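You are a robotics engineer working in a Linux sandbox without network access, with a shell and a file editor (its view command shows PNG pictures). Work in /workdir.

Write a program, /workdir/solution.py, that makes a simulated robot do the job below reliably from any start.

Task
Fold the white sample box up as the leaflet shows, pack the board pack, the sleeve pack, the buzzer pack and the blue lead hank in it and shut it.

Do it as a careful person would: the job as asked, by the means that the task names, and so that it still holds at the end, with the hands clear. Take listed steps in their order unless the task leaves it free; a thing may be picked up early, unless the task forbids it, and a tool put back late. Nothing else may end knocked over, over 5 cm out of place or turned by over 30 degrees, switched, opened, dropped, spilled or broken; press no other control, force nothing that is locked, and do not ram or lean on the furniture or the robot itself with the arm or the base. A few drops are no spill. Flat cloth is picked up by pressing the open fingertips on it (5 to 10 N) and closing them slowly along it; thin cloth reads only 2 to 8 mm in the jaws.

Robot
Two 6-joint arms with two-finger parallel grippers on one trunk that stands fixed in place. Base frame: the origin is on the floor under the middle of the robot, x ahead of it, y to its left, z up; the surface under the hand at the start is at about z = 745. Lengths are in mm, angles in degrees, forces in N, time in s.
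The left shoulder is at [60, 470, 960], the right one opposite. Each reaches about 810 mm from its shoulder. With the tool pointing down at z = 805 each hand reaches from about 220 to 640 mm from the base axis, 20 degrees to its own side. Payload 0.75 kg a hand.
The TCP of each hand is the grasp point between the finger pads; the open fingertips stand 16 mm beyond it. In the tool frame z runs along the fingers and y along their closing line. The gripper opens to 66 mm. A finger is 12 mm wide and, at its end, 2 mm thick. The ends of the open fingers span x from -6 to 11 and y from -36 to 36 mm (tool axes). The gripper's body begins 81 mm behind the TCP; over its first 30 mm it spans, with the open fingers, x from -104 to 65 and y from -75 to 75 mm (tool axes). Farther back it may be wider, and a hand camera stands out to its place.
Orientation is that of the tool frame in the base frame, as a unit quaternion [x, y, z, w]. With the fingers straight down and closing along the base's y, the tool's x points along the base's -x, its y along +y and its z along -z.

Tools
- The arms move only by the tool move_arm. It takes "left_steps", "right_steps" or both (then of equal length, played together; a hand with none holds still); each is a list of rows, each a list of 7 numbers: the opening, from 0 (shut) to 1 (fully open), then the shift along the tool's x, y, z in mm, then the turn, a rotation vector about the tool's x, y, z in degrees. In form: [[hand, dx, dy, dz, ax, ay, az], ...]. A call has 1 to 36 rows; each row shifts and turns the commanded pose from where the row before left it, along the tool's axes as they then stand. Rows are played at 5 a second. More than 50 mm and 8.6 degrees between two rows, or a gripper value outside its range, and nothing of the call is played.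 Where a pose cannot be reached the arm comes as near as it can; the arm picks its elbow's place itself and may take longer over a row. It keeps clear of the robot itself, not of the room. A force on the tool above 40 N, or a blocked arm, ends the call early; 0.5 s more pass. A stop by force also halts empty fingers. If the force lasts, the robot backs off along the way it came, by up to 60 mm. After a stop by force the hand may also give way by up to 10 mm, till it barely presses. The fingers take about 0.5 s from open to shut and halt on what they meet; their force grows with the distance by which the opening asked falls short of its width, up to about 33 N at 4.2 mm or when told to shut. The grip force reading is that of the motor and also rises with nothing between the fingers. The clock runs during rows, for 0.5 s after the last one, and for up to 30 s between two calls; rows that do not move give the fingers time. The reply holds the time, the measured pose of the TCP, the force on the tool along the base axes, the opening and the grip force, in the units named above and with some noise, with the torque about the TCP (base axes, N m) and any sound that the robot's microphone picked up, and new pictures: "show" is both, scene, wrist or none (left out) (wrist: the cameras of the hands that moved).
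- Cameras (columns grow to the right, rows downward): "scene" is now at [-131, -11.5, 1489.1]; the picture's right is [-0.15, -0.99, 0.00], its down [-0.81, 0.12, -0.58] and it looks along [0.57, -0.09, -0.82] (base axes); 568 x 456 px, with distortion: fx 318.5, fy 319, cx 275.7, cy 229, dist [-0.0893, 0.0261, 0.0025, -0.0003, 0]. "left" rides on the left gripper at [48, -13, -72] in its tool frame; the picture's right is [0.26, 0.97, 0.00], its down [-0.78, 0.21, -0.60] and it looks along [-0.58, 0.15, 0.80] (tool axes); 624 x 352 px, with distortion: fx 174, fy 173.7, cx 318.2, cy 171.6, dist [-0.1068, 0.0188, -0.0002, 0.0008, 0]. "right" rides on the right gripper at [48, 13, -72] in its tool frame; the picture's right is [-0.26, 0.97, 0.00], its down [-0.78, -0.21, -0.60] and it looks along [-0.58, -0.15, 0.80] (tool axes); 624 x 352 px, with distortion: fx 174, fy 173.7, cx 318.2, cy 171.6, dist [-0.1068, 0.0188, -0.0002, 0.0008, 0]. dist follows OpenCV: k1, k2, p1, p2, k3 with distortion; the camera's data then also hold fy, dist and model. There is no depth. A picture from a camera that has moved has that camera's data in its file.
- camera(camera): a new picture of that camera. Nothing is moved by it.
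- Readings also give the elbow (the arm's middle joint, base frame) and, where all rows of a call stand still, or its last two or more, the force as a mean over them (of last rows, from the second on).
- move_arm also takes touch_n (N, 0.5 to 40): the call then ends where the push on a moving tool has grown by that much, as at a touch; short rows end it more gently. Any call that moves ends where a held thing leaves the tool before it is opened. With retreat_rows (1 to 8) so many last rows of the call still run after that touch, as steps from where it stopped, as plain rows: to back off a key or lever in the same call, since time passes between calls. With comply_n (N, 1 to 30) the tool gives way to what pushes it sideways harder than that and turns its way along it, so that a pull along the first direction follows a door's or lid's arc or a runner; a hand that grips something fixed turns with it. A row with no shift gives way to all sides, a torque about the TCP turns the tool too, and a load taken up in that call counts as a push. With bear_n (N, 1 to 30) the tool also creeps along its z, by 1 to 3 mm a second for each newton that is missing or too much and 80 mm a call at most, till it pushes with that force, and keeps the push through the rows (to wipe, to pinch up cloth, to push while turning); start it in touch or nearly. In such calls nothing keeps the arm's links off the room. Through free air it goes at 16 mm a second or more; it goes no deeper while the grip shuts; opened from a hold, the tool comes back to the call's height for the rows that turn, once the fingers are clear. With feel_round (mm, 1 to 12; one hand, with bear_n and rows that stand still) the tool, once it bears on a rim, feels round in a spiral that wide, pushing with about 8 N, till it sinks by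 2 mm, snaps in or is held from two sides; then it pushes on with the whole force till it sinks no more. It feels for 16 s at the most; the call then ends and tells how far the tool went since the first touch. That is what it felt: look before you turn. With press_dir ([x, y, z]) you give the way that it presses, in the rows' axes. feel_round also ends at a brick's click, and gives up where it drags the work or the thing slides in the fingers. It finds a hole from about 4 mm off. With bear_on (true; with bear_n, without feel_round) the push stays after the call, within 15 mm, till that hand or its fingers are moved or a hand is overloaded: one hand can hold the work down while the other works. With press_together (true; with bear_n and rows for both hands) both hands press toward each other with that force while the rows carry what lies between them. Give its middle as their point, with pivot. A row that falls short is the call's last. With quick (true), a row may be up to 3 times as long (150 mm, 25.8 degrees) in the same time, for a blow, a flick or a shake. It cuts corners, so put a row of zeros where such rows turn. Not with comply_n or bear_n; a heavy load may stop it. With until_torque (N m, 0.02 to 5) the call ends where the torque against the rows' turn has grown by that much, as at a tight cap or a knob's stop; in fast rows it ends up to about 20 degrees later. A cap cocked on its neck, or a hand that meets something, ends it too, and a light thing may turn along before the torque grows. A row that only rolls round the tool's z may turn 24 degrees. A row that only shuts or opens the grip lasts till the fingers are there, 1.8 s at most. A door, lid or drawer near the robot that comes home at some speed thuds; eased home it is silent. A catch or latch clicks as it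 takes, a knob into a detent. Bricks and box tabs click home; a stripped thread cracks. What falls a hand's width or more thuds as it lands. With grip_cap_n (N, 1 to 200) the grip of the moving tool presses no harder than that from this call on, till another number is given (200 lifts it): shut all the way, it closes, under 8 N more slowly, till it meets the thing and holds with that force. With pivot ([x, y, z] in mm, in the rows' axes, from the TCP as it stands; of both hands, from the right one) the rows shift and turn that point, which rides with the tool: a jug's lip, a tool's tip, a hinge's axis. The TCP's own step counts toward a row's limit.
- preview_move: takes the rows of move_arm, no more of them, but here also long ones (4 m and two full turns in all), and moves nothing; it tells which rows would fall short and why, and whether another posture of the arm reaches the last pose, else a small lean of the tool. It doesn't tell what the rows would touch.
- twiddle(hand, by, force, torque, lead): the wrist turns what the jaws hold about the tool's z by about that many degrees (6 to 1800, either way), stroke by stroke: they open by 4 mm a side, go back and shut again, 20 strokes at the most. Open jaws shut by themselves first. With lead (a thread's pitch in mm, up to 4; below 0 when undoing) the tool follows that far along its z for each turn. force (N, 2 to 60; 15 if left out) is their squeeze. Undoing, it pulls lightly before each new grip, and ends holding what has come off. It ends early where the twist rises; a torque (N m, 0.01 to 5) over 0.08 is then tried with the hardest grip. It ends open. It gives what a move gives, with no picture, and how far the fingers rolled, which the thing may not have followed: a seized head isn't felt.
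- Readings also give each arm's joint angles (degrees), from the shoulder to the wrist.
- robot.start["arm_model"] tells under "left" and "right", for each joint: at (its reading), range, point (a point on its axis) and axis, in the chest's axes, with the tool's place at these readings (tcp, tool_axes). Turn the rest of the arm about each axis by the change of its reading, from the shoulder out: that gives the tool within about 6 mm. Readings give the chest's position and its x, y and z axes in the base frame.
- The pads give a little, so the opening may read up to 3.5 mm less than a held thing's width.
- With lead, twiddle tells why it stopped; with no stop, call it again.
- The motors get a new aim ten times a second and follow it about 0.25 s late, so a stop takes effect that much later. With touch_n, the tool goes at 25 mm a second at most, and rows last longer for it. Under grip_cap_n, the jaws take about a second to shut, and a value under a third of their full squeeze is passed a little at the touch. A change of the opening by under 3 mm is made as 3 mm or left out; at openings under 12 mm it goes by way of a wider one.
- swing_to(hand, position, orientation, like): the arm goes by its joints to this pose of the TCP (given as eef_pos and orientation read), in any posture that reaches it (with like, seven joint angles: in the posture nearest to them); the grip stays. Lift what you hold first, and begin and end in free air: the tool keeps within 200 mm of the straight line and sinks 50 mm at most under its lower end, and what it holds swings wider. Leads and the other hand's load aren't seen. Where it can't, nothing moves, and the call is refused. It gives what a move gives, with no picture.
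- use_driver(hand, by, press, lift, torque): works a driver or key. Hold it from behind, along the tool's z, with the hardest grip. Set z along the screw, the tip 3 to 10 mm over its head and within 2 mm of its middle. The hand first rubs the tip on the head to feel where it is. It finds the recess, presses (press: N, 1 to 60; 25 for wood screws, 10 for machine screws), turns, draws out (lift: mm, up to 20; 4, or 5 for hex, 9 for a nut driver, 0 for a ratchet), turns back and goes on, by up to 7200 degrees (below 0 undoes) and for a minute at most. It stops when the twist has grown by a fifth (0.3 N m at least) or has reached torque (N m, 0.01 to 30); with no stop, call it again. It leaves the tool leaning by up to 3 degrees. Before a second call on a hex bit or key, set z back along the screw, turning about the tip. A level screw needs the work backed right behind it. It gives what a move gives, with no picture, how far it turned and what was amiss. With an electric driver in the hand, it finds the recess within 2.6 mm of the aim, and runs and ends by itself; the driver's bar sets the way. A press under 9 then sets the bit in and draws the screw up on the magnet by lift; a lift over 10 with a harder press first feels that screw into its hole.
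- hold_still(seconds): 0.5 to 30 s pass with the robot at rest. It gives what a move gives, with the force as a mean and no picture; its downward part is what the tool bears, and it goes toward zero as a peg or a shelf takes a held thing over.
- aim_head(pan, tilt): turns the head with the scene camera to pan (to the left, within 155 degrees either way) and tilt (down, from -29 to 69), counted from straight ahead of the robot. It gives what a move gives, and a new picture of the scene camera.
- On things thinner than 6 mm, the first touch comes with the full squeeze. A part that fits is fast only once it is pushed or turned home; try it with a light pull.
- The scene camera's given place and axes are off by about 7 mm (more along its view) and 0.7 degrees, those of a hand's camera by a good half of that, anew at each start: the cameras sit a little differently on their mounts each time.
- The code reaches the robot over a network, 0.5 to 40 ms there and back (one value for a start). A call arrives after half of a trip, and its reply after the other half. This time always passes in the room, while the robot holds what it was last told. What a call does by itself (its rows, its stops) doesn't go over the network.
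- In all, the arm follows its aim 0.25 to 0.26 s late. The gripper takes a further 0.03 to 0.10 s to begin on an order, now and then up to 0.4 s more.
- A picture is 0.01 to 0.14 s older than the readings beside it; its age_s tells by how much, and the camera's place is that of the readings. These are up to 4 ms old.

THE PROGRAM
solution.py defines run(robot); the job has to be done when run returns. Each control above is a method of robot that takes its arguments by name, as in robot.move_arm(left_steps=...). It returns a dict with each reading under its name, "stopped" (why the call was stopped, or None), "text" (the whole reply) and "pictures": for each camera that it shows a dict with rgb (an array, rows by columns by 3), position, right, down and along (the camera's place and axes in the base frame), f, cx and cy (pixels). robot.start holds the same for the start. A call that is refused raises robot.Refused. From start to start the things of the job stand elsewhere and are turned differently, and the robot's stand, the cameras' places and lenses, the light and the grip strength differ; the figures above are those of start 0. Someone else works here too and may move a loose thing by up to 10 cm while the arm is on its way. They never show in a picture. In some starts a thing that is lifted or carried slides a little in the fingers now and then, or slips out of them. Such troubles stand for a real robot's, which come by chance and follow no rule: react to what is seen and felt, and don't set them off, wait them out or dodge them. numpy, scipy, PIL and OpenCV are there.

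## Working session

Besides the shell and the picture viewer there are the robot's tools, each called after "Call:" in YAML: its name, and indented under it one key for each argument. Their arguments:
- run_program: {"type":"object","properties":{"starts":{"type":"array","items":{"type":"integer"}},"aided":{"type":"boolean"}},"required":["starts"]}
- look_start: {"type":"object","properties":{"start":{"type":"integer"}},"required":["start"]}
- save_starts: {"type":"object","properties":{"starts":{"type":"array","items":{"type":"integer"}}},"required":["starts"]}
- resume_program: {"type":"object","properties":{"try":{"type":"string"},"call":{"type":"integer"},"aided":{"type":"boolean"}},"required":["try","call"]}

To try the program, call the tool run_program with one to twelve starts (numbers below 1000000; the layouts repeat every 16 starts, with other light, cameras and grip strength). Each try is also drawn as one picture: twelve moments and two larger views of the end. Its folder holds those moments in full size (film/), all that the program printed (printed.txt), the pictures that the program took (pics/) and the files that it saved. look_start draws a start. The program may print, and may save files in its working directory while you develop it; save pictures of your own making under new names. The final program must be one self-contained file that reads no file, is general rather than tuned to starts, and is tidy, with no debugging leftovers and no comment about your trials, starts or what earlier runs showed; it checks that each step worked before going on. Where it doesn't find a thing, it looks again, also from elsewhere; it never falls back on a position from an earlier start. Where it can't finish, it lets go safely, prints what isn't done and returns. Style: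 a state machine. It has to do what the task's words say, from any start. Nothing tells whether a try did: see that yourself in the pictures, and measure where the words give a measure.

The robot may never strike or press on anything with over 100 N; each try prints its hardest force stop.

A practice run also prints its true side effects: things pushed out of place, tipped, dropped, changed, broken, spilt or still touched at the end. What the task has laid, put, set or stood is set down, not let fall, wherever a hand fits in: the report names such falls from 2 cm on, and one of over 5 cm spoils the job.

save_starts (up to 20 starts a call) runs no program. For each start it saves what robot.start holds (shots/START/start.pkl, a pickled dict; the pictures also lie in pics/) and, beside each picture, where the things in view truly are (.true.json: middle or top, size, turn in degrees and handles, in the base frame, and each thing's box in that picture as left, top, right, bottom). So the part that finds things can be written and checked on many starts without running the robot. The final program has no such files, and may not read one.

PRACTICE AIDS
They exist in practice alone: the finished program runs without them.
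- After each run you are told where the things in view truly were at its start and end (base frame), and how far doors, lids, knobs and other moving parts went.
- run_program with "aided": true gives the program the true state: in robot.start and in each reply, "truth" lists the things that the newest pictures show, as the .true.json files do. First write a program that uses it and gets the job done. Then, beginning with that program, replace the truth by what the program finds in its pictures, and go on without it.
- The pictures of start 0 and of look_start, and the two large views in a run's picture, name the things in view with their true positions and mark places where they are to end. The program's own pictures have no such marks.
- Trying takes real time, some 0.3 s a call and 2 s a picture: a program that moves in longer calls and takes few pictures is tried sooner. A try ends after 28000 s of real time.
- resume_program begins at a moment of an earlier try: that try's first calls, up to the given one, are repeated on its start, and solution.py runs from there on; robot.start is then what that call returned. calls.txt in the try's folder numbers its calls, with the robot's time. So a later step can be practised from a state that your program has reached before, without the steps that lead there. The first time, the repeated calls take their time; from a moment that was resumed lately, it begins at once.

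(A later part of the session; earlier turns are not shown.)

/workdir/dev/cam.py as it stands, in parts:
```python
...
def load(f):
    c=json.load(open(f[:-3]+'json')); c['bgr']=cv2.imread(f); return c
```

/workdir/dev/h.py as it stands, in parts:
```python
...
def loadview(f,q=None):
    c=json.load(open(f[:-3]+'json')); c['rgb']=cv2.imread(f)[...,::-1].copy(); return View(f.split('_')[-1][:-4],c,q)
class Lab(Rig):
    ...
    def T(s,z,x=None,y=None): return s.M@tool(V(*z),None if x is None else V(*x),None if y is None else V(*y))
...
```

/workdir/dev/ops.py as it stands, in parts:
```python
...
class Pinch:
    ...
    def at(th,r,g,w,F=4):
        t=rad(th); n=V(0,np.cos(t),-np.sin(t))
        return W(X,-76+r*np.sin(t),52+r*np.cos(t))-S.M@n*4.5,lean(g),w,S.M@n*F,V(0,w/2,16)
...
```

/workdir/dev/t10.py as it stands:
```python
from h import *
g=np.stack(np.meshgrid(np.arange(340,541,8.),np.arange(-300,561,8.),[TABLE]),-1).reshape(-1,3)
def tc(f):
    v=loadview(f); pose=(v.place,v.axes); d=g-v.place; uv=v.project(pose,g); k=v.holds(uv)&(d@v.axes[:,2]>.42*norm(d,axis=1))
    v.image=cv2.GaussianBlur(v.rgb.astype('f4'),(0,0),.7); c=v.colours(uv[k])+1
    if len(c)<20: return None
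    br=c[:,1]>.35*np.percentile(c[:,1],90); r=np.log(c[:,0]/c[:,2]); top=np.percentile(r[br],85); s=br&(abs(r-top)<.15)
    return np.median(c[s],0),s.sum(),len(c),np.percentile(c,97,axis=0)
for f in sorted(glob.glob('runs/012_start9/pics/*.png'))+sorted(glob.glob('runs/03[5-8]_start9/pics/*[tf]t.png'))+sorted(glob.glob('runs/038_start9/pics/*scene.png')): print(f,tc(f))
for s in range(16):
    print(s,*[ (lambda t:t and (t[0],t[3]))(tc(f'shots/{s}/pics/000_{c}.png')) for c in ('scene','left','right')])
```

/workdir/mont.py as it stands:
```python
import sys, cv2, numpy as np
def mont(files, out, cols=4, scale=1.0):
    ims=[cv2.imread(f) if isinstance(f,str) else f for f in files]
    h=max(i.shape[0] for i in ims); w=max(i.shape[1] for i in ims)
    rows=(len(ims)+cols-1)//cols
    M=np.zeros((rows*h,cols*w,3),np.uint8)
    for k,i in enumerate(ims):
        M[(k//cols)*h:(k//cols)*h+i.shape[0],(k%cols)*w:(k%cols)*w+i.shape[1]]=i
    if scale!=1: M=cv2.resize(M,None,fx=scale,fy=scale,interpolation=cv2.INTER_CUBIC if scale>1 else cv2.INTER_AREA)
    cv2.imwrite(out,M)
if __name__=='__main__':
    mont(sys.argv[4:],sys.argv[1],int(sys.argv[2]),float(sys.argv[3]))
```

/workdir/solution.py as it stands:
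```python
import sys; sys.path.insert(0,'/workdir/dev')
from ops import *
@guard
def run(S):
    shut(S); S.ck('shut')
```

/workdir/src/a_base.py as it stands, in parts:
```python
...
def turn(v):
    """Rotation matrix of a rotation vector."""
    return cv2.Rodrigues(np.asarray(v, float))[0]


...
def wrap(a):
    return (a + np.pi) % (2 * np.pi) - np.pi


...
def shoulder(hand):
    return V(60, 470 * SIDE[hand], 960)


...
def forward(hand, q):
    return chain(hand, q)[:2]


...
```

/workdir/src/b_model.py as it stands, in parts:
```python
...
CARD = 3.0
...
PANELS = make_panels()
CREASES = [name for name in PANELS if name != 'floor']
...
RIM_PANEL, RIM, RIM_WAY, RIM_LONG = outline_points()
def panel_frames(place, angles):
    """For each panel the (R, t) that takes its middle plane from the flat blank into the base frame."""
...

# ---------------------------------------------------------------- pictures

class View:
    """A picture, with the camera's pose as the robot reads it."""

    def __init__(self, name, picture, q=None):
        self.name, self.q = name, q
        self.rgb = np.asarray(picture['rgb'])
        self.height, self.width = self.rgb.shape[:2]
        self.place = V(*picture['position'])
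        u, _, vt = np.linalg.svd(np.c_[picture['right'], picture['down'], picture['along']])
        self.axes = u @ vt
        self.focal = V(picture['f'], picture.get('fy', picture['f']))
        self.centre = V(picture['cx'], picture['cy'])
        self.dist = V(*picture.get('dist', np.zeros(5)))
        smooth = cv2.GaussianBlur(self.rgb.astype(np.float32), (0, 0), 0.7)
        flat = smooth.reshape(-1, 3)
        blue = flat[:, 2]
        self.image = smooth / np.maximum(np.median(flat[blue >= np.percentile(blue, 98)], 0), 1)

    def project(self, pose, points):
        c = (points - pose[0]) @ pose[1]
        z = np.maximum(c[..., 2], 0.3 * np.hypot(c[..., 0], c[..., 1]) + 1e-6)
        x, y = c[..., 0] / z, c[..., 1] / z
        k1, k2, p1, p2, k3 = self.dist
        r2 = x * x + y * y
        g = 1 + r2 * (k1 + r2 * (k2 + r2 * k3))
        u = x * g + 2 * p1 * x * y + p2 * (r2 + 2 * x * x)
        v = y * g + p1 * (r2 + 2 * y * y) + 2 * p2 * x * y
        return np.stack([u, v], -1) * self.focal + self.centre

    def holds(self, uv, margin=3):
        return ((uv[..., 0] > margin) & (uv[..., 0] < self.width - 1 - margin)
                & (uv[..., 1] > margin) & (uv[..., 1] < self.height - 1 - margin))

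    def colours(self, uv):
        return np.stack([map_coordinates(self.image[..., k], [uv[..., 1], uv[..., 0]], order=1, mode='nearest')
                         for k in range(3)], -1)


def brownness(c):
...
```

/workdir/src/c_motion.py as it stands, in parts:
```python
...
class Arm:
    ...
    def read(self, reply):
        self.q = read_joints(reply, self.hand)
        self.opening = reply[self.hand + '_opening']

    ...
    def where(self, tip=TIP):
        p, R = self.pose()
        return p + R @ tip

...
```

```bash
cd /workdir && echo $PYTHONPATH; OMP_NUM_THREADS=1 python3 dev/t10.py | sed 's/array//g; s/, dtype=float32//g; s/np.int64//g'
```

```text
runs/012_start9/pics/000_left.png (([177.6, 141.9,  95.8]), (700), 2808, ([255.9, 255.9, 255.9]))
runs/012_start9/pics/000_right.png (([135.3, 109.2,  78.7]), (727), 2005, ([249.4, 248.4, 234.7]))
runs/012_start9/pics/000_scene.png (([190.7, 149.8, 106.3]), (1240), 2808, ([255.9, 253.9, 247.9]))
runs/012_start9/pics/003_left.png (([152.3, 118.5,  80.3]), (613), 1703, ([255.8, 255.7, 252.2]))
runs/012_start9/pics/006_left.png (([144.5, 111.4,  72.9]), (350), 1554, ([255.9, 255.5, 243.5]))
runs/012_start9/pics/010_left.png (([175.2, 138.3,  96.4]), (497), 1178, ([255.9, 255.9, 255.9]))
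runs/012_start9/pics/013_left.png (([156.2, 121.4,  80.9]), (320), 1490, ([255.9, 255.9, 255.7]))
runs/012_start9/pics/015_left.png (([158.1, 123.3,  82.7]), (444), 1600, ([255.9, 255.8, 254.6]))
runs/012_start9/pics/019_right.png (([142.9, 113.5,  76.1]), (538), 1944, ([255.9, 255.9, 255.8]))
runs/012_start9/pics/022_right.png (([121.5,  98.2,  71.3]), (230), 1174, ([247.3, 246.8, 234.9]))
runs/012_start9/pics/026_right.png (([249.8, 248.5, 233.2]), (699), 813, ([255.9, 255.9, 255.6]))
runs/012_start9/pics/029_right.png (([143. , 113.4,  76.6]), (402), 1627, ([255.9, 255.9, 255.1]))
runs/012_start9/pics/031_right.png (([140.3, 112.4,  77.4]), (429), 2237, ([250.2, 250. , 238.8]))
runs/037_start9/pics/166_left.png (([84.8, 66.5, 45.2]), (1243), 2294, ([185. , 151.8, 110. ]))
runs/037_start9/pics/177_left.png (([168.1, 135.1,  93.8]), (861), 2449, ([255.7, 255.7, 255.5]))
runs/037_start9/pics/178_left.png (([202.8, 166.6, 121.9]), (261), 1863, ([255.6, 255.6, 255.4]))
runs/038_start9/pics/180_left.png (([152.7, 119.4,  81.8]), (1137), 2723, ([255.1, 255.1, 254.2]))
runs/038_start9/pics/181_left.png (([165.2, 133.7,  95.3]), (581), 1925, ([174.1, 167.3, 153.5]))
runs/038_start9/pics/188_left.png (([148.3, 118.7,  82.9]), (613), 1695, ([255.3, 252.9, 241. ]))
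runs/038_start9/pics/189_left.png (([167.4, 130.7,  85.7]), (372), 2698, ([173.1, 139.2, 121.3]))
runs/038_start9/pics/196_left.png (([163.7, 158.3, 144.6]), (695), 1339, ([228.3, 221.5, 202.3]))
runs/038_start9/pics/177_scene.png (([182.6, 143.1,  99.8]), (1368), 2808, ([255.8, 253. , 246.5]))
runs/038_start9/pics/181_scene.png (([191.1, 149.7, 105.4]), (1503), 2808, ([255.5, 252.1, 245.1]))
runs/038_start9/pics/183_scene.png (([188.8, 148.1, 103.4]), (1537), 2808, ([255.6, 252.1, 245.6]))
runs/038_start9/pics/185_scene.png (([189. , 148. , 102.5]), (1187), 2808, ([255.8, 252.4, 244.3]))
runs/038_start9/pics/189_scene.png (([188.1, 147.4, 102.1]), (1509), 2808, ([255.5, 252.2, 245.5]))
runs/038_start9/pics/191_scene.png (([191. , 150. , 104.7]), (1506), 2808, ([255.6, 252.6, 246.3]))
runs/038_start9/pics/196_scene.png (([191. , 149.7, 104.8]), (1179), 2808, ([255.2, 247.4, 233.8]))
runs/038_start9/pics/197_scene.png (([188.9, 148.1, 102.8]), (1363), 2808, ([255.5, 251.5, 242.9]))
0 (([168.7, 130.9,  93.5]), ([256. , 256. , 255.8])) (([121.9,  97.4,  68.3]), ([234.3, 231. , 213. ])) (([158.4, 128.2,  91.9]), ([255.8, 255.8, 255.4]))
1 (([158.8, 140.7, 115. ]), ([247. , 246.2, 245.8])) (([102.1,  89.8,  68.9]), ([203. , 217. , 218.5])) (([113.7,  97.5,  77. ]), ([217.9, 222.1, 219.6]))
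2 (([162.8, 142.7, 109.1]), ([233.4, 239.1, 238.1])) (([169.6, 135.5,  94.8]), ([253.1, 247.1, 244.8])) (([158.7, 128.6,  93.4]), ([242. , 234.9, 231.8]))
3 (([177.2, 141.4, 105.5]), ([253.8, 244.7, 241.2])) (([221.7, 178.3, 126.5]), ([255.8, 255.8, 255.8])) (([190.8, 155.7, 113.5]), ([255.9, 255.9, 255.9]))
4 (([162.4, 139.8, 113.8]), ([242. , 245.4, 250.8])) (([120.9, 101.7,  77.1]), ([229.9, 235.9, 236.5])) (([124. , 101.6,  79.3]), ([230.2, 230. , 231. ]))
5 (([173.3, 151.4, 117.1]), ([236. , 244.2, 248.8])) (([164. , 133.9,  96.4]), ([255.9, 255.9, 255.9])) (([142.5, 117.9,  86.1]), ([239.2, 239.7, 232.8]))
6 (([195.8, 164.8, 128. ]), ([255.8, 255. , 254.8])) (([159.2, 136.5, 103. ]), ([241. , 245.7, 252.1])) (([164. , 136.1, 100.2]), ([255.9, 255.9, 255.9]))
7 (([175.8, 142.6,  97.4]), ([251.7, 245.7, 240.7])) (([160.4, 121.9,  76.6]), ([256. , 250.5, 237.1])) (([156.5, 128.1,  91.5]), ([256. , 256. , 246.6]))
8 (([177.1, 149. , 116.6]), ([256. , 255.2, 253.1])) (([152.7, 127.3,  91.5]), ([246.9, 250.6, 252.3])) (([132.3, 105.3,  80.3]), ([255.7, 249.1, 236.5]))
9 (([190.7, 149.8, 106.3]), ([255.9, 253.9, 247.9])) (([177.6, 141.9,  95.8]), ([255.9, 255.9, 255.9])) (([135.3, 109.2,  78.7]), ([249.4, 248.4, 234.7]))
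10 (([183.1, 162.3, 136.6]), ([256., 256., 256.])) (([111.1,  92.9,  71.7]), ([220.9, 223.8, 227.4])) (([124.7, 101.8,  79.1]), ([237.3, 234.5, 233.6]))
11 (([202.4, 174.6, 139.4]), ([255.9, 255.9, 253.4])) (([106.4,  91. ,  72.1]), ([200.3, 210.6, 215.2])) (([147.4, 128.8, 103. ]), ([245.1, 255.8, 255.9]))
12 (([181.1, 147.1, 114.2]), ([256. , 252.9, 256. ])) (([154.7, 121. ,  83.6]), ([255.8, 255.8, 255.6])) (([153.1, 118.3,  87.3]), ([255.9, 252.7, 241.2]))
13 (([221.4, 172.1, 125.5]), ([255.9, 255.9, 255.9])) (([168.9, 128.3,  90.4]), ([256. , 255.3, 252.9])) (([171.3, 140.7, 102. ]), ([255.8, 255.9, 255.8]))
14 (([123.3, 100.4,  76. ]), ([217. , 210.3, 201.8])) (([161.6, 128.5,  95.1]), ([255.9, 255.9, 255.8])) (([137.6, 112.8,  85.4]), ([250.5, 247.4, 238.6]))
15 (([224.3, 170.9, 123.5]), ([255.9, 254.5, 243.1])) (([166.2, 136.7,  95.5]), ([256., 256., 256.])) (([155.3, 126.2,  92.7]), ([255.9, 255.9, 255.8]))
```

```bash
cd /workdir && cat > dev/t11.py <<'E'
from h import *
ims=[]
N=['board pack','sleeve pack','buzzer pack','blue lead hank']
for n in N:
  for s,cam in [(0,'scene'),(3,'scene'),(13,'scene'),(14,'scene'),(10,'scene'),(0,'right'),(2,'right'),(6,'right'),(8,'right'),(12,'right')]:
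    v=loadview(f'shots/{s}/pics/000_{cam}.png'); T={t['name']:t for t in json.load(open(f'shots/{s}/pics/000_{cam}.true.json'))['things']}
    if n not in T: ims.append(np.zeros((160,160,3),'u1')); continue
    t=T[n]; g=np.stack(np.meshgrid(np.arange(-60,60,.75),np.arange(60,-60,-.75),[9.]),-1)[:,:,0]@rz(rad(t['yaw'])).T+t['centre']
    uv=v.project((v.place,v.axes),g).astype('f4'); ims.append(cv2.remap(v.rgb[...,::-1].copy(),uv,None,cv2.INTER_CUBIC))
mont(ims,'v/a.png',10,1)
E
OMP_NUM_THREADS=1 python3 dev/t11.py
```

```text
(no output)
```

View /workdir/v/a.png

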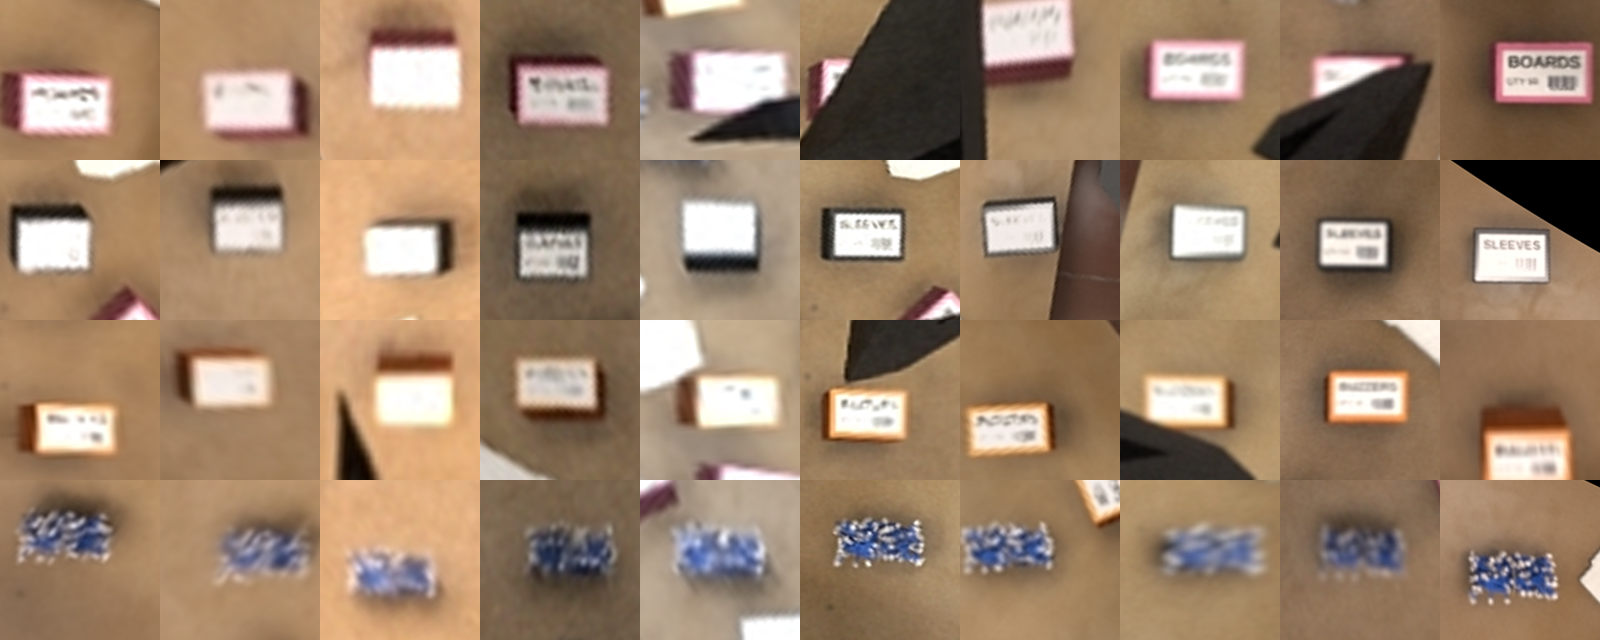

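```bash
cd /workdir && cp -r src src_old && cp dev/h.py dev/h_old.py && python3 - <<'E'
s=open('src/b_model.py').read()
i=s.index('# ---------------------------------------------------------------- pictures')
head=s[:i]
new='''# ---------------------------------------------------------------- pictures

def grid(low, high, cell, height=0.0):
    xs, ys = np.arange(low[0], high[0], cell), np.arange(low[1], high[1], cell)
    return np.stack(np.meshgrid(xs, ys, [TABLE + height], indexing='ij'), -1)[:, :, 0]


class View:
    """A picture, with the camera's pose as the robot reads it. Colours are relative to the table's."""

    def __init__(self, name, picture, q=None):
        self.name, self.q = name, q
        self.rgb = np.asarray(picture['rgb'])
        self.height, self.width = self.rgb.shape[:2]
        self.place = V(*picture['position'])
        u, _, vt = np.linalg.svd(np.c_[picture['right'], picture['down'], picture['along']])
        self.axes = u @ vt
        self.focal = V(picture['f'], picture.get('fy', picture['f']))
        self.centre = V(picture['cx'], picture['cy'])
        self.dist = V(*picture.get('dist', np.zeros(5)))
        self.image = cv2.GaussianBlur(self.rgb.astype(np.float32), (0, 0), 0.7)
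        c = self.sample((self.place, self.axes), grid((280, -300), (560, 560), 8)).reshape(-1, 3)
        brown = c[(tint(c) < -0.22) & (c[:, 1] > 50)]
        self.image /= np.median(brown, 0) if len(brown) > 30 else V(160, 130, 95)

    def project(self, pose, points):
        c = (points - pose[0]) @ pose[1]
        z = np.maximum(c[..., 2], 0.3 * np.hypot(c[..., 0], c[..., 1]) + 1e-6)
        x, y = c[..., 0] / z, c[..., 1] / z
        k1, k2, p1, p2, k3 = self.dist
        r2 = x * x + y * y
        g = 1 + r2 * (k1 + r2 * (k2 + r2 * k3))
        u = x * g + 2 * p1 * x * y + p2 * (r2 + 2 * x * x)
        v = y * g + p1 * (r2 + 2 * y * y) + 2 * p2 * x * y
        return np.stack([u, v], -1) * self.focal + self.centre

    def sees(self, pose, points):
        uv, d = self.project(pose, points), points - pose[0]
        return ((uv > 3).all(-1) & (uv < [self.width - 4, self.height - 4]).all(-1)
                & (d @ pose[1][:, 2] > 0.42 * norm(d, axis=-1)))

    def colours(self, uv):
        return np.stack([map_coordinates(self.image[..., k], [uv[..., 1], uv[..., 0]], order=1, mode='nearest')
                         for k in range(3)], -1)

    def sample(self, pose, points):
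        """The colours at points in space; black where they are out of view."""
        return self.colours(self.project(pose, points)) * self.sees(pose, points)[..., None]


def ramp(value, start, full):
    return np.clip((value - start) / (full - start), 0, 1).astype(np.float32)


def tint(c):
    return np.log((c[..., 2] + 0.05) / (c[..., 0] + 0.05))


def whiteness(c):
    return c[..., 2] - 0.8 * c[..., 0]


def is_table(c):
    return (np.abs(tint(c)) < 0.18) & (c[..., 1] > 0.45) & (c[..., 0] < 1.18 * c[..., 1])


def is_card(c):
    return (tint(c) > 0.2) & (c[..., 1] > 0.9)


def correlate(image, kernel):
    return cv2.filter2D(image, -1, kernel.astype(np.float32), borderType=cv2.BORDER_CONSTANT)


# ---------------------------------------------------------------- what is known of arms, cameras and box

class Fit(namedtuple('Fit', 'x cov good bad')):
    """A belief after a view, and how many points of the box's outline bear it out or belie it."""

    @property
    def merit(self):
        return self.good - 1.5 * self.bad

    @property
    def sound(self):
        return self.good >= 30 and self.bad < 0.3 * self.good


class Belief:
    """A Gaussian over the joints' reading errors, the cameras' mounts, the box's place and its creases.

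    It is refined by fitting the box's outline to pictures.
    """

    def __init__(self):
        spreads = {'box': [30, 30, rad(10), 0.3, 1e-4, 1e-4], 'creases': [1e-4] * len(CREASES),
                   'scene mount': [6] * 3 + [rad(0.7)] * 3, 'scene glare': [0.3],
                   'jitter': [0.4] * 3 + [rad(0.1)] * 3}
        for hand in SIDE:
            spreads[hand + ' joints'] = rad([1, 0.6, 0.6, 3, 1.5, 2])
            spreads[hand + ' mount'] = [3.5] * 3 + [rad(0.35)] * 3
            spreads[hand + ' glare'] = [0.3]
        self.at, n = {}, 0
        for key, s in spreads.items():
            self.at[key] = np.arange(n, n + len(s))
            n += len(s)
        self.at['place'] = self.at['box'][:3]
        self.spreads = spreads
        self.x = np.zeros(n)
        self.cov = np.diag(np.concatenate(list(spreads.values())) ** 2)

    def __getitem__(self, key):
        return self.x[self.at[key]]

    def suppose(self, index, value, spread):
        """Forget some entries and start them anew."""
        self.x[index] = value
        self.cov[index, :] = self.cov[:, index] = 0
        self.cov[index, index] = np.square(spread)

    def loosen(self, mm):
        """Allow for the box having moved by about this much."""
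        index = self.at['place']
        self.cov[index, index] += V(mm, mm, mm / 150) ** 2

    def freeze(self, *keys):
        for key in keys:
            self.suppose(self.at[key], self[key], 1e-4)

    def crease(self, name):
        return self.at['creases'][CREASES.index(name)]

    def angle(self, name):
        return deg(self.x[self.crease(name)])

    def bend(self, name, angle, spread=0.005):
        self.suppose(self.crease(name), rad(angle), rad(spread))

    def frames(self, x=None):
        x = self.x if x is None else x
        return panel_frames(x[self.at['box']], x[self.at['creases']])

    def camera(self, view, x=None):
        """Where a view's camera truly was."""
        x = self.x if x is None else x
        p, R = view.place, view.axes
        if view.q is not None:
            p0, R0 = forward(view.name, view.q)
            p1, R1 = forward(view.name, view.q + x[self.at[view.name + ' joints']])
            p, R = p1 + R1 @ R0.T @ (p - p0), R1 @ R0.T @ R
        m = x[self.at[view.name + ' mount']] + x[self.at['jitter']]
        return p + R @ m[:3], R @ turn(m[3:])

    def rim(self, x, faces, pick=slice(None), along=0.0):
        R, t = map(np.array, zip(*self.frames(x).values()))
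        k = RIM_PANEL[pick]
        local = RIM[pick] + RIM_WAY[pick] * along + faces[k, None] * EZ * CARD / 2
        return np.einsum('nij,nj->ni', R[k], local) + t[k]

    @staticmethod
    def fill(outlines, shape):
        mask = np.zeros(shape, np.uint8)
        for k in range(len(PANELS)):
            cv2.fillPoly(mask, [np.round(outlines[RIM_PANEL == k].clip(-3000, 3000) * 8).astype(np.int32)], 1, shift=3)
        return cv2.morphologyEx(mask, cv2.MORPH_CLOSE, np.ones((5, 5), np.uint8))

    def shadow(self, view, height=0.0):
        """The box's outlines, cast from a view's camera on a level plane."""
        eye = self.camera(view)[0]
        d = self.rim(self.x, np.ones(len(PANELS))) - eye
        return (eye + d * (TABLE + height - eye[2]) / np.minimum(d[:, 2:], -10))[:, :2]

    def contour(self, view, x):
        """The outline points that lie on the box's silhouette, their pixels and outward normals."""
        pose = self.camera(view, x)
        faces = V(*[np.sign(R[:, 2] @ (pose[0] - t)) for R, t in self.frames(x).values()])
        points = self.rim(x, faces)
        uv = view.project(pose, points)
        way = view.project(pose, self.rim(x, faces, along=0.5)) - uv
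        normal = np.c_[-way[:, 1], way[:, 0]] * faces[RIM_PANEL, None] / (norm(way, axis=1)[:, None] + 1e-9)
        mask = self.fill(uv, (view.height, view.width))
        keep = RIM_LONG & view.sees(pose, points)
        for out in (2.5, 5):
            probe = np.round(uv + out * normal).astype(int).clip(0, [view.width - 1, view.height - 1])
            keep &= mask[probe[:, 1], probe[:, 0]] == 0
        pick = np.flatnonzero(keep)
        return faces, pick, uv[pick], normal[pick]

    def slopes(self, view, x, free, faces, pick, normal):
        """How far each contour point moves along its normal with each free entry."""
        def pixels(y):
            return ((view.project(self.camera(view, y), self.rim(y, faces, pick)) * normal).sum(1)
                    + y[self.at[view.name + ' glare'][0]])
        base, J = pixels(x), np.zeros((len(pick), len(x)))
        for i in free:
            y = x.copy()
            y[i] += 1e-4
            J[:, i] = (pixels(y) - base) / 1e-4
        return J

    @staticmethod
    def find_edges(view, uv, normal, reach):
        """Along each normal, how far off the step from card to table lies, and whether there is one."""
        s = np.arange(-reach - 3.5, reach + 3.6, 0.5)
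        c = view.colours(uv[:, None] + s[None, :, None] * normal[:, None])
        step = whiteness(c[:, 5:-9]) - whiteness(c[:, 9:-5])
        inside, outside = c[:, :-14], c[:, 14:]
        fits = is_table(outside) & (tint(inside) - tint(outside) > 0.15) & (inside[..., 1] > 0.6)
        score = step * fits / (1 + (s[7:-7] / (reach + 1)) ** 2)
        i, k = np.arange(len(uv)), score.argmax(1).clip(1, step.shape[1] - 2)
        a, b, d = step[i, k - 1], step[i, k], step[i, k + 1]
        found = (score[i, k] > 0.06) & (b >= a) & (b >= d)
        return s[k + 7] + 0.25 * (a - d) / np.minimum(a - 2 * b + d, -1e-9), found

    def fit(self, view, guess=None, reaches=(16, 16, 8, 8, 4, 4, 2.5, 2.5)):
        """The belief after a view, starting from its own mean or from another guess."""
        x = mean = self.x if guess is None else guess
        fit = Fit(x, self.cov, 0, 0)
        keys = ['box', 'creases', 'jitter'] + [k for k in self.at if k.startswith(view.name)]
        free = [i for k in keys for i in self.at[k] if self.cov[i, i] > 1e-7]
        prior = np.linalg.inv(self.cov)
        for reach in reaches:
            faces, pick, uv, normal = self.contour(view, x)
            if len(pick) < 5:
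                break
            off, found = self.find_edges(view, uv, normal, reach)
            off = off - x[self.at[view.name + ' glare'][0]]
            J = self.slopes(view, x, free, faces, pick, normal)
            scale, dx = max(0.5, reach / 5), np.zeros(len(x))
            for _ in range(5):
                w = found / (1 + ((off - J @ dx) / scale) ** 2) ** (2 if reach < 5 else 1) / (2 * scale) ** 2
                cov = np.linalg.inv(prior + J.T @ (J * w[:, None]))
                dx = cov @ (J.T @ (w * off) + prior @ (mean - x))
            x = x + dx
            good = found & (np.abs(off - J @ dx) < 1.2)
            bad = is_table(view.colours(uv - 2 * normal)) | is_card(view.colours(uv + 3 * normal))
            fit = Fit(x, cov, int(good.sum()), int((bad & ~good).sum()))
        return fit

    def search(self, view, turns, cell=4.0):
        """A guess with the box moved, and turned by one of `turns`, to where the view shows its shape."""
        points = grid((150, -400), (720, 720), cell)
        c = view.sample(self.camera(view), points)
        white = ramp(whiteness(c), 0.3, 0.6) * (c[..., 1] > 0.8) - is_table(c)
        outlines, half, best = self.shadow(view) - self['place'][:2], int(380 / cell), (-np.inf,)
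        for angle in turns:
            inside = self.fill((outlines @ rz(angle)[:2, :2].T / cell + half)[:, ::-1], (2 * half + 1,) * 2)
            band = np.ones((11, 11), np.uint8)
            score = correlate(white, 2.0 * inside - cv2.dilate(inside, band) - 0.8 * cv2.erode(inside, band))
            best = max(best, (score.max(), *points.reshape(-1, 3)[score.argmax(), :2], angle))
        guess = self.x.copy()
        guess[self.at['place']] = best[1], best[2], wrap(self['place'][2] + best[3])
        return guess

    def adopt(self, fit):
        self.x, self.cov = fit.x.copy(), (fit.cov + fit.cov.T) / 2
        self.suppose(self.at['jitter'], 0, self.spreads['jitter'])


# ---------------------------------------------------------------- the table and the packs

Pack = namedtuple('Pack', 'name length width height colour labelled')
Spot = namedtuple('Spot', 'point yaw score')


def pinkness(c):
    r, g, b = np.moveaxis(np.log(c + 0.05), -1, 0)
    return ramp(r + 0.7 * b - 1.7 * g, 0.08, 0.3) * ramp(b - g, -0.1, 0.1)


PACKS = [Pack('board pack', 66, 42, 20, pinkness, True),
         Pack('sleeve pack', 56, 40, 18, lambda c: ramp(c[..., 0], 0.8, 0.45) * ramp(tint(c), 0.05, 0.2), True),
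         Pack('buzzer pack', 58, 36, 18, lambda c: ramp(tint(c), -0.12, -0.45), True),
         Pack('blue lead hank', 66, 36, 20, lambda c: ramp(tint(c), 0.7, 1.0), False)]


def find_pack(belief, view, pack, low, high, cell, base=0.0, taken=()):
    """Where a pack shows best between two corners, away from points that are `taken`."""
    points = grid(V(*low) - 45, V(*high) + 45, cell, base + pack.height * (1 if pack.labelled else 0.7))
    c = view.sample(belief.camera(view), points)
    colour, label = pack.colour(c), ramp(c[..., 2], 1.15, 1.55) * ramp(pinkness(c), 1, 0.3)
    allowed = (points[..., :2] >= low).all(-1) & (points[..., :2] <= high).all(-1)
    for point in taken:
        allowed &= norm(points[..., :2] - point[:2], axis=-1) > 33
    reach = np.arange(-int(52 / cell), int(52 / cell) + 1) * cell
    x, y = np.meshgrid(reach, reach, indexing='ij')
    best = Spot(V(*low, TABLE), 0.0, 0.0)
    for yaw in rad(np.arange(0, 180, 3 * cell)):
        out = np.maximum(np.abs(x * np.cos(yaw) + y * np.sin(yaw)) - pack.length / 2,
                         np.abs(y * np.cos(yaw) - x * np.sin(yaw)) - pack.width / 2)
        inner = ramp(out, -3 + cell / 2, -3 - cell / 2)
        near, far = (ramp(out, end + cell / 2, end - cell / 2) - inner for end in (2, 8))
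        inner, near, far = (k / k.sum() for k in (inner, near, far))
        if pack.labelled:
            score = correlate(label, inner - near).clip(0) * ramp(correlate(colour, far - inner), 0, 0.25) ** 0.5
        else:
            score = correlate(colour, inner - far)
        score = score * allowed
        if score.max() > best.score:
            best = Spot(V(*points.reshape(-1, 3)[score.argmax(), :2], TABLE + base), yaw, float(score.max()))
    return best


def find_table(belief, view, cell=4.0):
    """The table's near edge and right edge, and the foot of what stands behind the blank."""
    points = grid((150, -600), (850, 560), cell)
    card = belief.fill(((belief.shadow(view) - points[0, 0, :2]) / cell)[:, ::-1], points.shape[:2])
    top = is_table(view.sample(belief.camera(view), points)) | cv2.dilate(card, np.ones((5, 5), np.uint8))
    _, parts = cv2.connectedComponents(cv2.morphologyEx(top, cv2.MORPH_OPEN, np.ones((3, 3), np.uint8)))
    top = parts == np.bincount(parts[card > 0]).argmax()
    x, y = np.where(top, points[..., 0], np.nan), np.where(top, points[..., 1], np.nan)
    xs, ys = points[:, 0, 0], points[0, :, 1]
    near = np.median(np.fmin.reduce(x[:, (ys > -250) & (ys < 300)], 0, initial=xs[-1]))
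    right = np.median(np.fmin.reduce(y[(xs > near + 20) & (xs < near + 250)], 1, initial=0))
    foot = np.percentile(np.fmax.reduce(x[:, (ys > 0) & (ys < 450)], 0, initial=xs[0]), 20)
    return near, right, foot
'''
open('src/b_model.py','w').write(head+new)
E
cat > dev/t12.py <<'E'
from h import *
for s in range(16):
    f=f'shots/{s}/pics/000_scene.png'; v=loadview(f); T={t['name']:t for t in json.load(open(f[:-3]+'true.json'))['things']}
    b=Belief(); b.x[:3]=400,150,0; t0=time.time()
    fit=b.fit(v,b.search(v,rad(np.arange(-180,180,5)))); b.adopt(fit); t=T['white sample box']; t1=time.time()
    tb=find_table(b,v); out=[]; taken=[]
    for p in [PACKS[i] for i in (0,2,3,1)]:
        sp=find_pack(b,v,p,(tb[0],tb[1]),(tb[2]+30,200),2.5,taken=taken); taken.append(sp.point); u=T.get(p.name)
        sp2=find_pack(b,v,p,(tb[0],tb[1]),(tb[2]+30,200),2.5,taken=taken)
        out.append(f"{p.name[:2]} {sp.score:.2f}/{sp2.score:.2f} "+(f"{(sp.point-u['centre'])[:2].round()} {(deg(sp.yaw)-u['yaw']+90)%180-90:.0f}" if u else 'hid'))
    print(s,fit[2:],(b['place'][:2]-t['centre'][:2]).round(),round(deg(b['place'][2])-t['yaw'],1),V(*tb),' | '.join(out),round(t1-t0,1),round(time.time()-t1,1))
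E
OMP_NUM_THREADS=1 python3 dev/t12.py
```

```text
0 (241, 3) [ -5. -12.] -1.1 [ 194. -448.  554.] bo 0.54/0.17 [-10. -18.] -4 | bu 0.40/0.01 [-14. -15.] -1 | bl 0.19/0.13 [-14. -12.] -10 | sl 0.43/0.29 [-10. -28.] 86 0.4 1.1
1 (240, 0) [-3.  5.] -0.3 [ 234. -324.  618.] bo 0.37/0.08 [-18.  14.] 90 | bu 0.51/0.05 [-6.  3.] -2 | bl 0.11/0.08 [-11.   8.] -7 | sl 0.79/0.21 [-4.  5.] -2 0.4 1.1
2 (304, 0) [-13.  19.] 1.5 [ 282. -316.  670.] bo 0.46/0.15 [-5. 16.] 4 | bu 0.38/0.18 [-4. 18.] -4 | bl 0.09/0.05 [-9. 18.] -6 | sl 0.59/0.41 [-6. 15.] 2 0.4 1.1
3 (292, 0) [-3. 13.] 0.8 [ 334.  -368.   698.8] bo 0.49/0.27 [-10.   0.] -89 | bu 0.37/0.13 [ 0. 16.] 2 | bl 0.02/0.02 [-2. 16.] -30 | sl 0.50/0.35 [ 3. 12.] 2 0.4 1.1
4 (232, 0) [7. 8.] 0.2 [ 242. -368.  602.] bo 0.55/0.16 [10. 10.] -1 | bu 0.18/0.01 [0. 9.] -1 | bl 0.18/0.11 [2. 5.] -18 | sl 0.61/0.43 [ 8. -4.] -86 0.4 1.0
5 (209, 0) [ 3. -1.] -0.1 [ 194. -432.  574.] bo 0.46/0.16 [-1.  0.] -2 | bu 0.44/0.06 [-0. -3.] -2 | bl 0.15/0.05 [-2. -4.] 10 | sl 0.76/0.53 [ 2. -3.] -1 0.4 1.1
6 (232, 1) [6. 5.] 0.9 [ 294. -324.  650.] bo 0.48/0.14 [7. 6.] -2 | bu 0.44/0.06 [6. 6.] 2 | bl 0.04/0.03 [ 3. -2.] 18 | sl 0.57/0.54 [9. 2.] 1 0.4 1.0
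7 (280, 8) [7. 0.] -0.6 [ 290. -480.  666.] bo 0.53/0.12 [ 8. -5.] -2 | bu 0.45/0.23 [2. 1.] 0 | bl 0.27/0.10 [ 2. -2.] 15 | sl 0.66/0.58 [ 5. -2.] -1 0.4 1.1
8 (286, 16) [-5.  6.] 0.2 [ 230. -424.  626.] bo 0.40/0.07 [-8.  3.] -2 | bu 0.36/0.06 [-5.  4.] 4 | bl 0.04/0.04 [-18.  16.] -54 | sl 0.67/0.50 [-0.  4.] -4 0.4 1.1
9 (306, 2) [ 8. -1.] 0.8 [ 242. -432.  626.] bo 0.48/0.32 [ 9. 14.] -84 | bu 0.46/0.09 [ 8. -2.] 10 | bl 0.15/0.07 [6. 2.] 24 | sl 0.68/0.49 [10. -2.] 2 0.4 1.1
10 (217, 0) [-10.  -3.] 0.4 [ 274. -336.  650.] bo 0.57/0.20 [-12.  -4.] 14 | bu 0.29/0.14 [-14.  -4.] -1 | bl 0.05/0.04 [-12. -10.] 22 | sl 0.61/0.42 [-9. -5.] 2 0.4 1.0
11 (211, 0) [ 5. 18.] -0.4 [ 210. -408.  590.] bo 0.53/0.10 [ 2. 20.] 2 | bu 0.23/0.12 [-2. 18.] 2 | bl 0.00/0.00 [-8. 14.] 4 | sl 0.67/0.22 [ 4. 20.] -2 0.4 1.0
12 (286, 1) [1. 2.] -0.1 [ 238. -376.  598.] bo 0.79/0.14 [4. 2.] 2 | bu 0.60/0.06 [-2.  8.] -6 | bl 0.12/0.11 [-5.  2.] -6 | sl 0.76/0.33 [2. 2.] -2 0.4 1.0
13 (253, 1) [1. 7.] 0.3 [ 338. -320.  722.] bo 0.45/0.21 [ 0. 18.] -2 | bu 0.36/0.12 [-6.  9.] 2 | bl 0.05/0.04 [-2.  8.] 30 | sl 0.38/0.08 [1. 8.] -3 0.4 1.0
14 (292, 6) [-5. -8.] -0.1 [ 214. -392.  554.] bo 0.59/0.09 [  0. -10.] -2 | bu 0.44/0.13 [ -8. -10.] -3 | bl 0.12/0.08 [-10. -16.] 8 | sl 0.61/0.26 [ -4. -10.] 0 0.4 1.0
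15 (256, 49) [  6. -12.] -1.0 [ 238. -440.  590.] bo 0.54/0.17 [-0. -8.] -2 | bu 0.13/0.06 [ -3. -26.] 84 | bl 0.00/0.00 [-28. -24.] 6 | sl 0.54/0.33 [  4. -12.] -3 0.4 1.0
```

```bash
cd /workdir && cat > dev/t13.py <<'E'
from h import *
np.set_printoptions(precision=2)
for s in range(16):
    f=f'shots/{s}/pics/000_scene.png'; v=loadview(f); T={t['name']:t for t in json.load(open(f[:-3]+'true.json'))['things']}
    b=Belief(); b.x[:3]=400,150,0
    fit=b.fit(v,b.search(v,rad(np.arange(-40,40,5)))); b.adopt(fit); off=b['place'][:2]-T['white sample box']['centre'][:2]
    u=T['blue lead hank']; g=grid((-25,-12),(25,12),2,14).reshape(-1,3)@rz(rad(u['yaw'])).T+[*(u['centre'][:2]+off),0]
    c=v.sample(b.camera(v),g); w=v.sample(b.camera(v),V(*b['place'][:2],TABLE)[None]+[[0,30,0]])[0]; pl=v.sample(b.camera(v),V(100,0,833)[None])[0]
    print(s,np.median(c,0),np.percentile(tint(c),[20,50,80]),'white',w,tint(w).round(2),'plat',pl,tint(pl).round(2))
E
OMP_NUM_THREADS=1 python3 dev/t13.py
```

```text
0 [0.67 0.83 1.27] [0.36 0.66 0.87] white [1.51 1.94 2.73] 0.58 plat [0.74 0.91 1.22] 0.48
1 [0.66 0.81 1.26] [0.5  0.6  0.79] white [1.55 1.74 2.14] 0.31 plat [0.68 0.8  1.03] 0.4
2 [0.61 0.75 1.23] [0.33 0.64 0.78] white [1.45 1.7  2.23] 0.42 plat [0.64 0.76 0.97] 0.39
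3 [0.72 0.85 1.32] [0.51 0.6  0.69] white [1.43 1.74 2.31] 0.46 plat [0.63 0.75 0.95] 0.38
4 [0.42 0.54 0.92] [0.48 0.7  0.89] white [1.5  1.77 2.22] 0.38 plat [0.72 0.86 1.14] 0.44
5 [0.55 0.69 1.18] [0.6  0.72 0.84] white [1.36 1.62 2.15] 0.45 plat [0.68 0.82 1.08] 0.44
6 [0.69 0.85 1.33] [0.49 0.59 0.71] white [1.33 1.58 2.04] 0.41 plat [0.7  0.84 1.04] 0.38
7 [0.65 0.85 1.47] [0.63 0.79 0.94] white [1.43 1.73 2.49] 0.54 plat [0.69 0.83 1.11] 0.45
8 [0.67 0.81 1.25] [0.5  0.58 0.67] white [1.4  1.68 2.16] 0.42 plat [0.7  0.83 1.08] 0.41
9 [0.67 0.85 1.41] [0.59 0.72 0.85] white [1.34 1.68 2.31] 0.53 plat [0.73 0.89 1.15] 0.43
10 [0.63 0.79 1.27] [0.56 0.63 0.73] white [1.41 1.6  1.91] 0.3 plat [0.62 0.75 0.98] 0.42
11 [0.64 0.76 1.14] [0.43 0.55 0.65] white [1.25 1.46 1.82] 0.36 plat [0.72 0.85 1.08] 0.39
12 [0.68 0.84 1.35] [0.52 0.63 0.79] white [1.42 1.71 2.24] 0.44 plat [0.71 0.86 1.14] 0.45
13 [0.66 0.82 1.29] [0.49 0.63 0.73] white [1.15 1.48 2.04] 0.55 plat [0.61 0.73 0.93] 0.39
14 [0.56 0.72 1.16] [0.56 0.7  0.8 ] white [1.73 2.08 2.64] 0.42 plat [0.67 0.82 1.09] 0.46
15 [0.72 0.87 1.32] [0.47 0.56 0.65] white [1.14 1.47 1.93] 0.51 plat [0.67 0.79 1.03] 0.4
```

```bash
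cd /workdir && python3 - <<'E'
s=open('src/b_model.py').read()
i=s.index("PACKS = ["); j=s.index("def find_table")
new='''def blackness(c):
    return ramp(c[..., 0], 0.8, 0.45) * ramp(tint(c), 0.05, 0.2)


def orangeness(c):
    return ramp(tint(c), -0.12, -0.45)


def blueness(c):
    return ramp(tint(c), 0.15, 0.9) * ramp(c[..., 0], 1.15, 0.8) * ramp(c[..., 2], 0.45, 0.8)


BOARD = Pack('board pack', 66, 42, 20, pinkness, True)
SLEEVE = Pack('sleeve pack', 56, 40, 18, blackness, True)
BUZZER = Pack('buzzer pack', 58, 36, 18, orangeness, True)
HANK = Pack('blue lead hank', 66, 36, 20, blueness, False)


def find_pack(belief, view, pack, low, high, cell, base=0.0, taken=()):
    """Where a pack that stands at height `base` shows best between two corners, away from points that are `taken`."""
    height = base + pack.height * (1 if pack.labelled else 0.7)
    points = grid(V(*low) - 50, V(*high) + 50, cell, height)
    c = view.sample(belief.camera(view), points)
    colour = pack.colour(c)
    face = ramp(c[..., 2], 1.15, 1.55) * ramp(pinkness(c), 1, 0.3) if pack.labelled else colour
    allowed = (points[..., :2] >= low).all(-1) & (points[..., :2] <= high).all(-1)
    for point in taken:
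        allowed &= norm(points[..., :2] - point[:2], axis=-1) > 33
    if not base:
        allowed &= belief.cover(view, points, 10) == 0
    reach = np.arange(-int(52 / cell), int(52 / cell) + 1) * cell
    x, y = np.meshgrid(reach, reach, indexing='ij')
    yaws, shapes, rims = rad(np.arange(0, 180, 3 * cell)), [], []
    for yaw in yaws:
        out = np.maximum(np.abs(x * np.cos(yaw) + y * np.sin(yaw)) - pack.length / 2,
                         np.abs(y * np.cos(yaw) - x * np.sin(yaw)) - pack.width / 2)
        inner = ramp(out, cell / 2 - 2.5, -cell / 2 - 2.5)
        near, far = (ramp(out, end + cell / 2, end - cell / 2) - inner for end in (2, 8))
        inner, near, far = (k / k.sum() for k in (inner, near, far))
        shapes.append(correlate(face, inner - (near if pack.labelled else far)))
        rims.append(correlate(colour, far - inner) if pack.labelled else np.ones_like(colour))
    best, shape = np.argmax(shapes, 0), np.max(shapes, 0)
    peaks = shape == cv2.dilate(shape, np.ones((int(15 / cell) * 2 + 1,) * 2, np.uint8))
    score = shape * ramp(np.take_along_axis(np.array(rims), best[None], 0)[0], 0, 0.2) ** 0.5 * peaks * allowed
    k = np.unravel_index(score.argmax(), score.shape)
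    return Spot(V(*points[k][:2], TABLE + base), yaws[best[k]], float(score[k]))


'''
s=s[:i]+new+s[j:]
s=s.replace('''    def contour(self, view, x):''','''    def cover(self, view, points, margin):
        """Where on a level grid of points the box shows in a view."""
        cell = points[1, 0, 0] - points[0, 0, 0]
        outlines = (self.shadow(view, points[0, 0, 2] - TABLE) - points[0, 0, :2]) / cell
        size = int(margin / cell) * 2 + 1
        return cv2.dilate(self.fill(outlines[:, ::-1], points.shape[:2]), np.ones((size, size), np.uint8))

    def contour(self, view, x):''')
s=s.replace('''    card = belief.fill(((belief.shadow(view) - points[0, 0, :2]) / cell)[:, ::-1], points.shape[:2])
    top = is_table(view.sample(belief.camera(view), points)) | cv2.dilate(card, np.ones((5, 5), np.uint8))
''','''    card = belief.cover(view, points, 8)
    top = is_table(view.sample(belief.camera(view), points)) | card
''')
open('src/b_model.py','w').write(s)
E
sed -i 's/\[PACKS\[i\] for i in (0,2,3,1)\]/(BOARD,BUZZER,HANK,SLEEVE)/' dev/t12.py; OMP_NUM_THREADS=1 python3 dev/t12.py
```

```text
0 (241, 3) [ -5. -12.] -1.1 [ 194. -448.  554.] bo 0.56/0.00 [ -3. -18.] -4 | bu 0.39/0.00 [ -8. -15.] -1 | bl 0.59/0.07 [-12. -14.] -3 | sl 0.31/0.22 [-13. -25.] 86 0.7 1.9
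1 (240, 0) [-3.  5.] -0.3 [ 234. -324.  618.] bo 0.40/0.03 [-18.  11.] 90 | bu 0.48/0.01 [-1.  6.] -2 | bl 0.50/0.04 [-6.  6.] 1 | sl 0.85/0.04 [-4.  5.] -2 0.6 1.7
2 (304, 0) [-13.  19.] 1.5 [ 282. -316.  670.] bo 0.47/0.02 [-5. 16.] 4 | bu 0.35/0.05 [ 0. 15.] 4 | bl 0.52/0.04 [-4. 18.] 2 | sl 0.64/0.42 [-6. 15.] 2 0.4 1.3
3 (292, 0) [-3. 13.] 0.8 [ 334.  -368.   698.8] bo 0.32/0.12 [-12.   5.] -89 | bu 0.39/0.02 [ 2. 13.] 2 | bl 0.45/0.05 [ 0. 12.] -0 | sl 0.57/0.00 [ 3. 12.] 2 0.4 1.5
4 (232, 0) [7. 8.] 0.2 [ 242. -368.  602.] bo 0.58/0.18 [ 8. 10.] -1 | bu 0.18/0.00 [2. 9.] -1 | bl 0.53/0.11 [4. 8.] 4 | sl 0.45/0.27 [ 63. 296.] -4 0.6 1.6
5 (209, 0) [ 3. -1.] -0.1 [ 194. -432.  574.] bo 0.46/0.04 [6. 2.] 5 | bu 0.51/0.03 [ 2. -3.] -2 | bl 0.57/0.12 [ 1. -1.] -4 | sl 0.78/0.52 [ 2. -3.] -1 0.6 1.8
6 (232, 1) [6. 5.] 0.9 [ 294. -324.  650.] bo 0.49/0.15 [7. 6.] -2 | bu 0.48/0.06 [9. 6.] 2 | bl 0.45/0.04 [8. 6.] 4 | sl 0.59/0.22 [9. 4.] 1 0.6 1.7
7 (280, 8) [7. 0.] -0.6 [ 290. -480.  666.] bo 0.57/0.08 [ 8. -5.] -2 | bu 0.52/0.18 [ 4. -2.] 0 | bl 0.63/0.08 [ 4. -2.] 0 | sl 0.75/0.56 [ 5. -2.] -1 0.7 2.1
8 (286, 16) [-5.  6.] 0.2 [ 230. -424.  626.] bo 0.39/0.04 [-18.  13.] 88 | bu 0.42/0.02 [-2.  4.] 4 | bl 0.46/0.19 [-8.  6.] -2 | sl 0.75/0.43 [-0.  4.] -4 0.7 2.0
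9 (306, 2) [ 8. -1.] 0.8 [ 242. -432.  626.] bo 0.28/0.06 [ 4. 12.] -84 | bu 0.51/0.00 [10.  0.] 2 | bl 0.56/0.06 [ 6. -2.] 1 | sl 0.76/0.50 [10. -2.] 2 0.7 2.1
10 (217, 0) [-10.  -3.] 0.4 [ 274. -336.  650.] bo 0.59/0.07 [-12.  -4.] 14 | bu 0.23/0.00 [-8. -4.] -1 | bl 0.49/0.06 [-12.  -5.] 0 | sl 0.63/0.46 [-6. -5.] 2 0.5 1.4
11 (211, 0) [ 5. 18.] -0.4 [ 210. -408.  590.] bo 0.59/0.06 [ 2. 20.] 2 | bu 0.12/0.00 [ 5. 18.] 2 | bl 0.40/0.05 [-0. 18.] -3 | sl 0.74/0.25 [ 4. 20.] -2 0.7 2.0
12 (286, 1) [1. 2.] -0.1 [ 238. -376.  598.] bo 0.82/0.00 [4. 2.] 2 | bu 0.00/0.00 [-387.  228.] 54 | bl 0.53/0.05 [-2.  2.] -6 | sl 0.84/0.02 [2. 2.] -2 0.6 1.6
13 (253, 1) [1. 7.] 0.3 [ 338. -320.  722.] bo 0.37/0.05 [13. 23.] 88 | bu 0.32/0.05 [-1.  9.] 2 | bl 0.48/0.07 [-2. 10.] -0 | sl 0.45/0.16 [1. 8.] 4 0.6 1.8
14 (292, 6) [-5. -8.] -0.1 [ 214. -392.  554.] bo 0.62/0.08 [  0. -10.] -2 | bu 0.49/0.04 [ -6. -10.] -3 | bl 0.56/0.05 [ -8. -13.] 0 | sl 0.71/0.01 [ -4. -10.] 0 0.6 1.8
15 (256, 49) [  6. -12.] -1.0 [ 238. -440.  590.] bo 0.58/0.20 [ -0. -11.] -2 | bu 0.14/0.00 [ -0. -12.] 2 | bl 0.41/0.07 [  0. -12.] -2 | sl 0.61/0.36 [  4. -12.] -3 0.6 1.9
```

```bash
cd /workdir && cat > dev/t14.py <<'E'
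from h import *
for s in range(16):
    T={}
    for c in ('left','right','scene'): T.update({t['name']:t for t in json.load(open(f'shots/{s}/pics/000_{c}.true.json'))['things']})
    o=[]
    for p in (BOARD,SLEEVE,BUZZER,HANK):
        t=T.get(p.name)
        if not t: o.append('?'); continue
        c=V(*t['centre']); d=(c-shoulder('right'))[:2]; psi=(t['yaw']-deg(np.arctan2(d[1],d[0]))+90)%180-90
        o.append(f"{p.name[:2]}({c[0]:.0f},{c[1]:.0f}) R{norm(d):.0f}"+(f" L{norm((c-shoulder('left'))[:2]):.0f} psi{psi:.0f}" if norm(d)>585 else ''))
    print(s,' | '.join(o))
E
OMP_NUM_THREADS=1 python3 dev/t14.py
```

```text
0 bo(537,-38) R644 L697 psi-31 | sl(432,-53) R559 | bu(495,-153) R538 | bl(323,-251) R342
1 bo(427,-55) R554 | sl(313,-139) R417 | bu(570,3) R696 L692 psi-34 | bl(410,-147) R476
2 bo(607,-44) R693 L751 psi70 | sl(318,-6) R531 | bu(394,-221) R417 | bl(426,-139) R493
3 bo(576,-38) R673 L724 psi-11 | sl(391,-178) R441 | bu(554,-271) R533 | bl(474,-107) R551
4 bo(312,-40) R498 | sl(549,-122) R600 L768 psi51 | bu(477,-52) R590 L668 psi-29 | bl(338,-173) R407
5 bo(330,-187) R391 | sl(494,-329) R456 | bu(497,-119) R561 | bl(318,-301) R308
6 bo(422,-187) R459 | sl(350,-21) R535 | bu(475,-27) R607 L647 psi-4 | bl(601,-42) R690 L745 psi-49
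7 bo(575,-375) R524 | sl(345,-306) R329 | bu(543,-116) R599 L759 psi-66 | bl(551,-270) R530
8 bo(540,-97) R608 L743 psi-44 | sl(388,-183) R436 | bu(385,-70) R515 | bl(543,-192) R557
9 bo(413,-224) R430 | sl(294,-170) R380 | bu(607,-235) R595 L892 psi57 | bl(438,-137) R504
10 bo(594,-79) R662 L766 psi-42 | sl(418,-106) R511 | bu(575,-7) R693 L702 psi-41 | bl(501,-101) R575
11 bo(300,-140) R408 | sl(296,-253) R321 | bu(500,-18) R631 L657 psi-48 | bl(473,-139) R529
12 bo(374,-273) R371 | sl(303,-136) R413 | bu(630,-166) R646 L854 psi46 | bl(383,-21) R553
13 bo(460,-228) R468 | sl(437,85) R671 L539 psi-68 | bu(609,-79) R674 L776 psi53 | bl(470,-88) R560
14 bo(346,-65) R496 | sl(315,-219) R358 | bu(470,-30) R601 L647 psi1 | bl(409,-229) R424
15 bo(316,-329) R292 | sl(332,-136) R431 | bu(436,-151) R493 | bl(548,-141) R589 L782 psi-32
```

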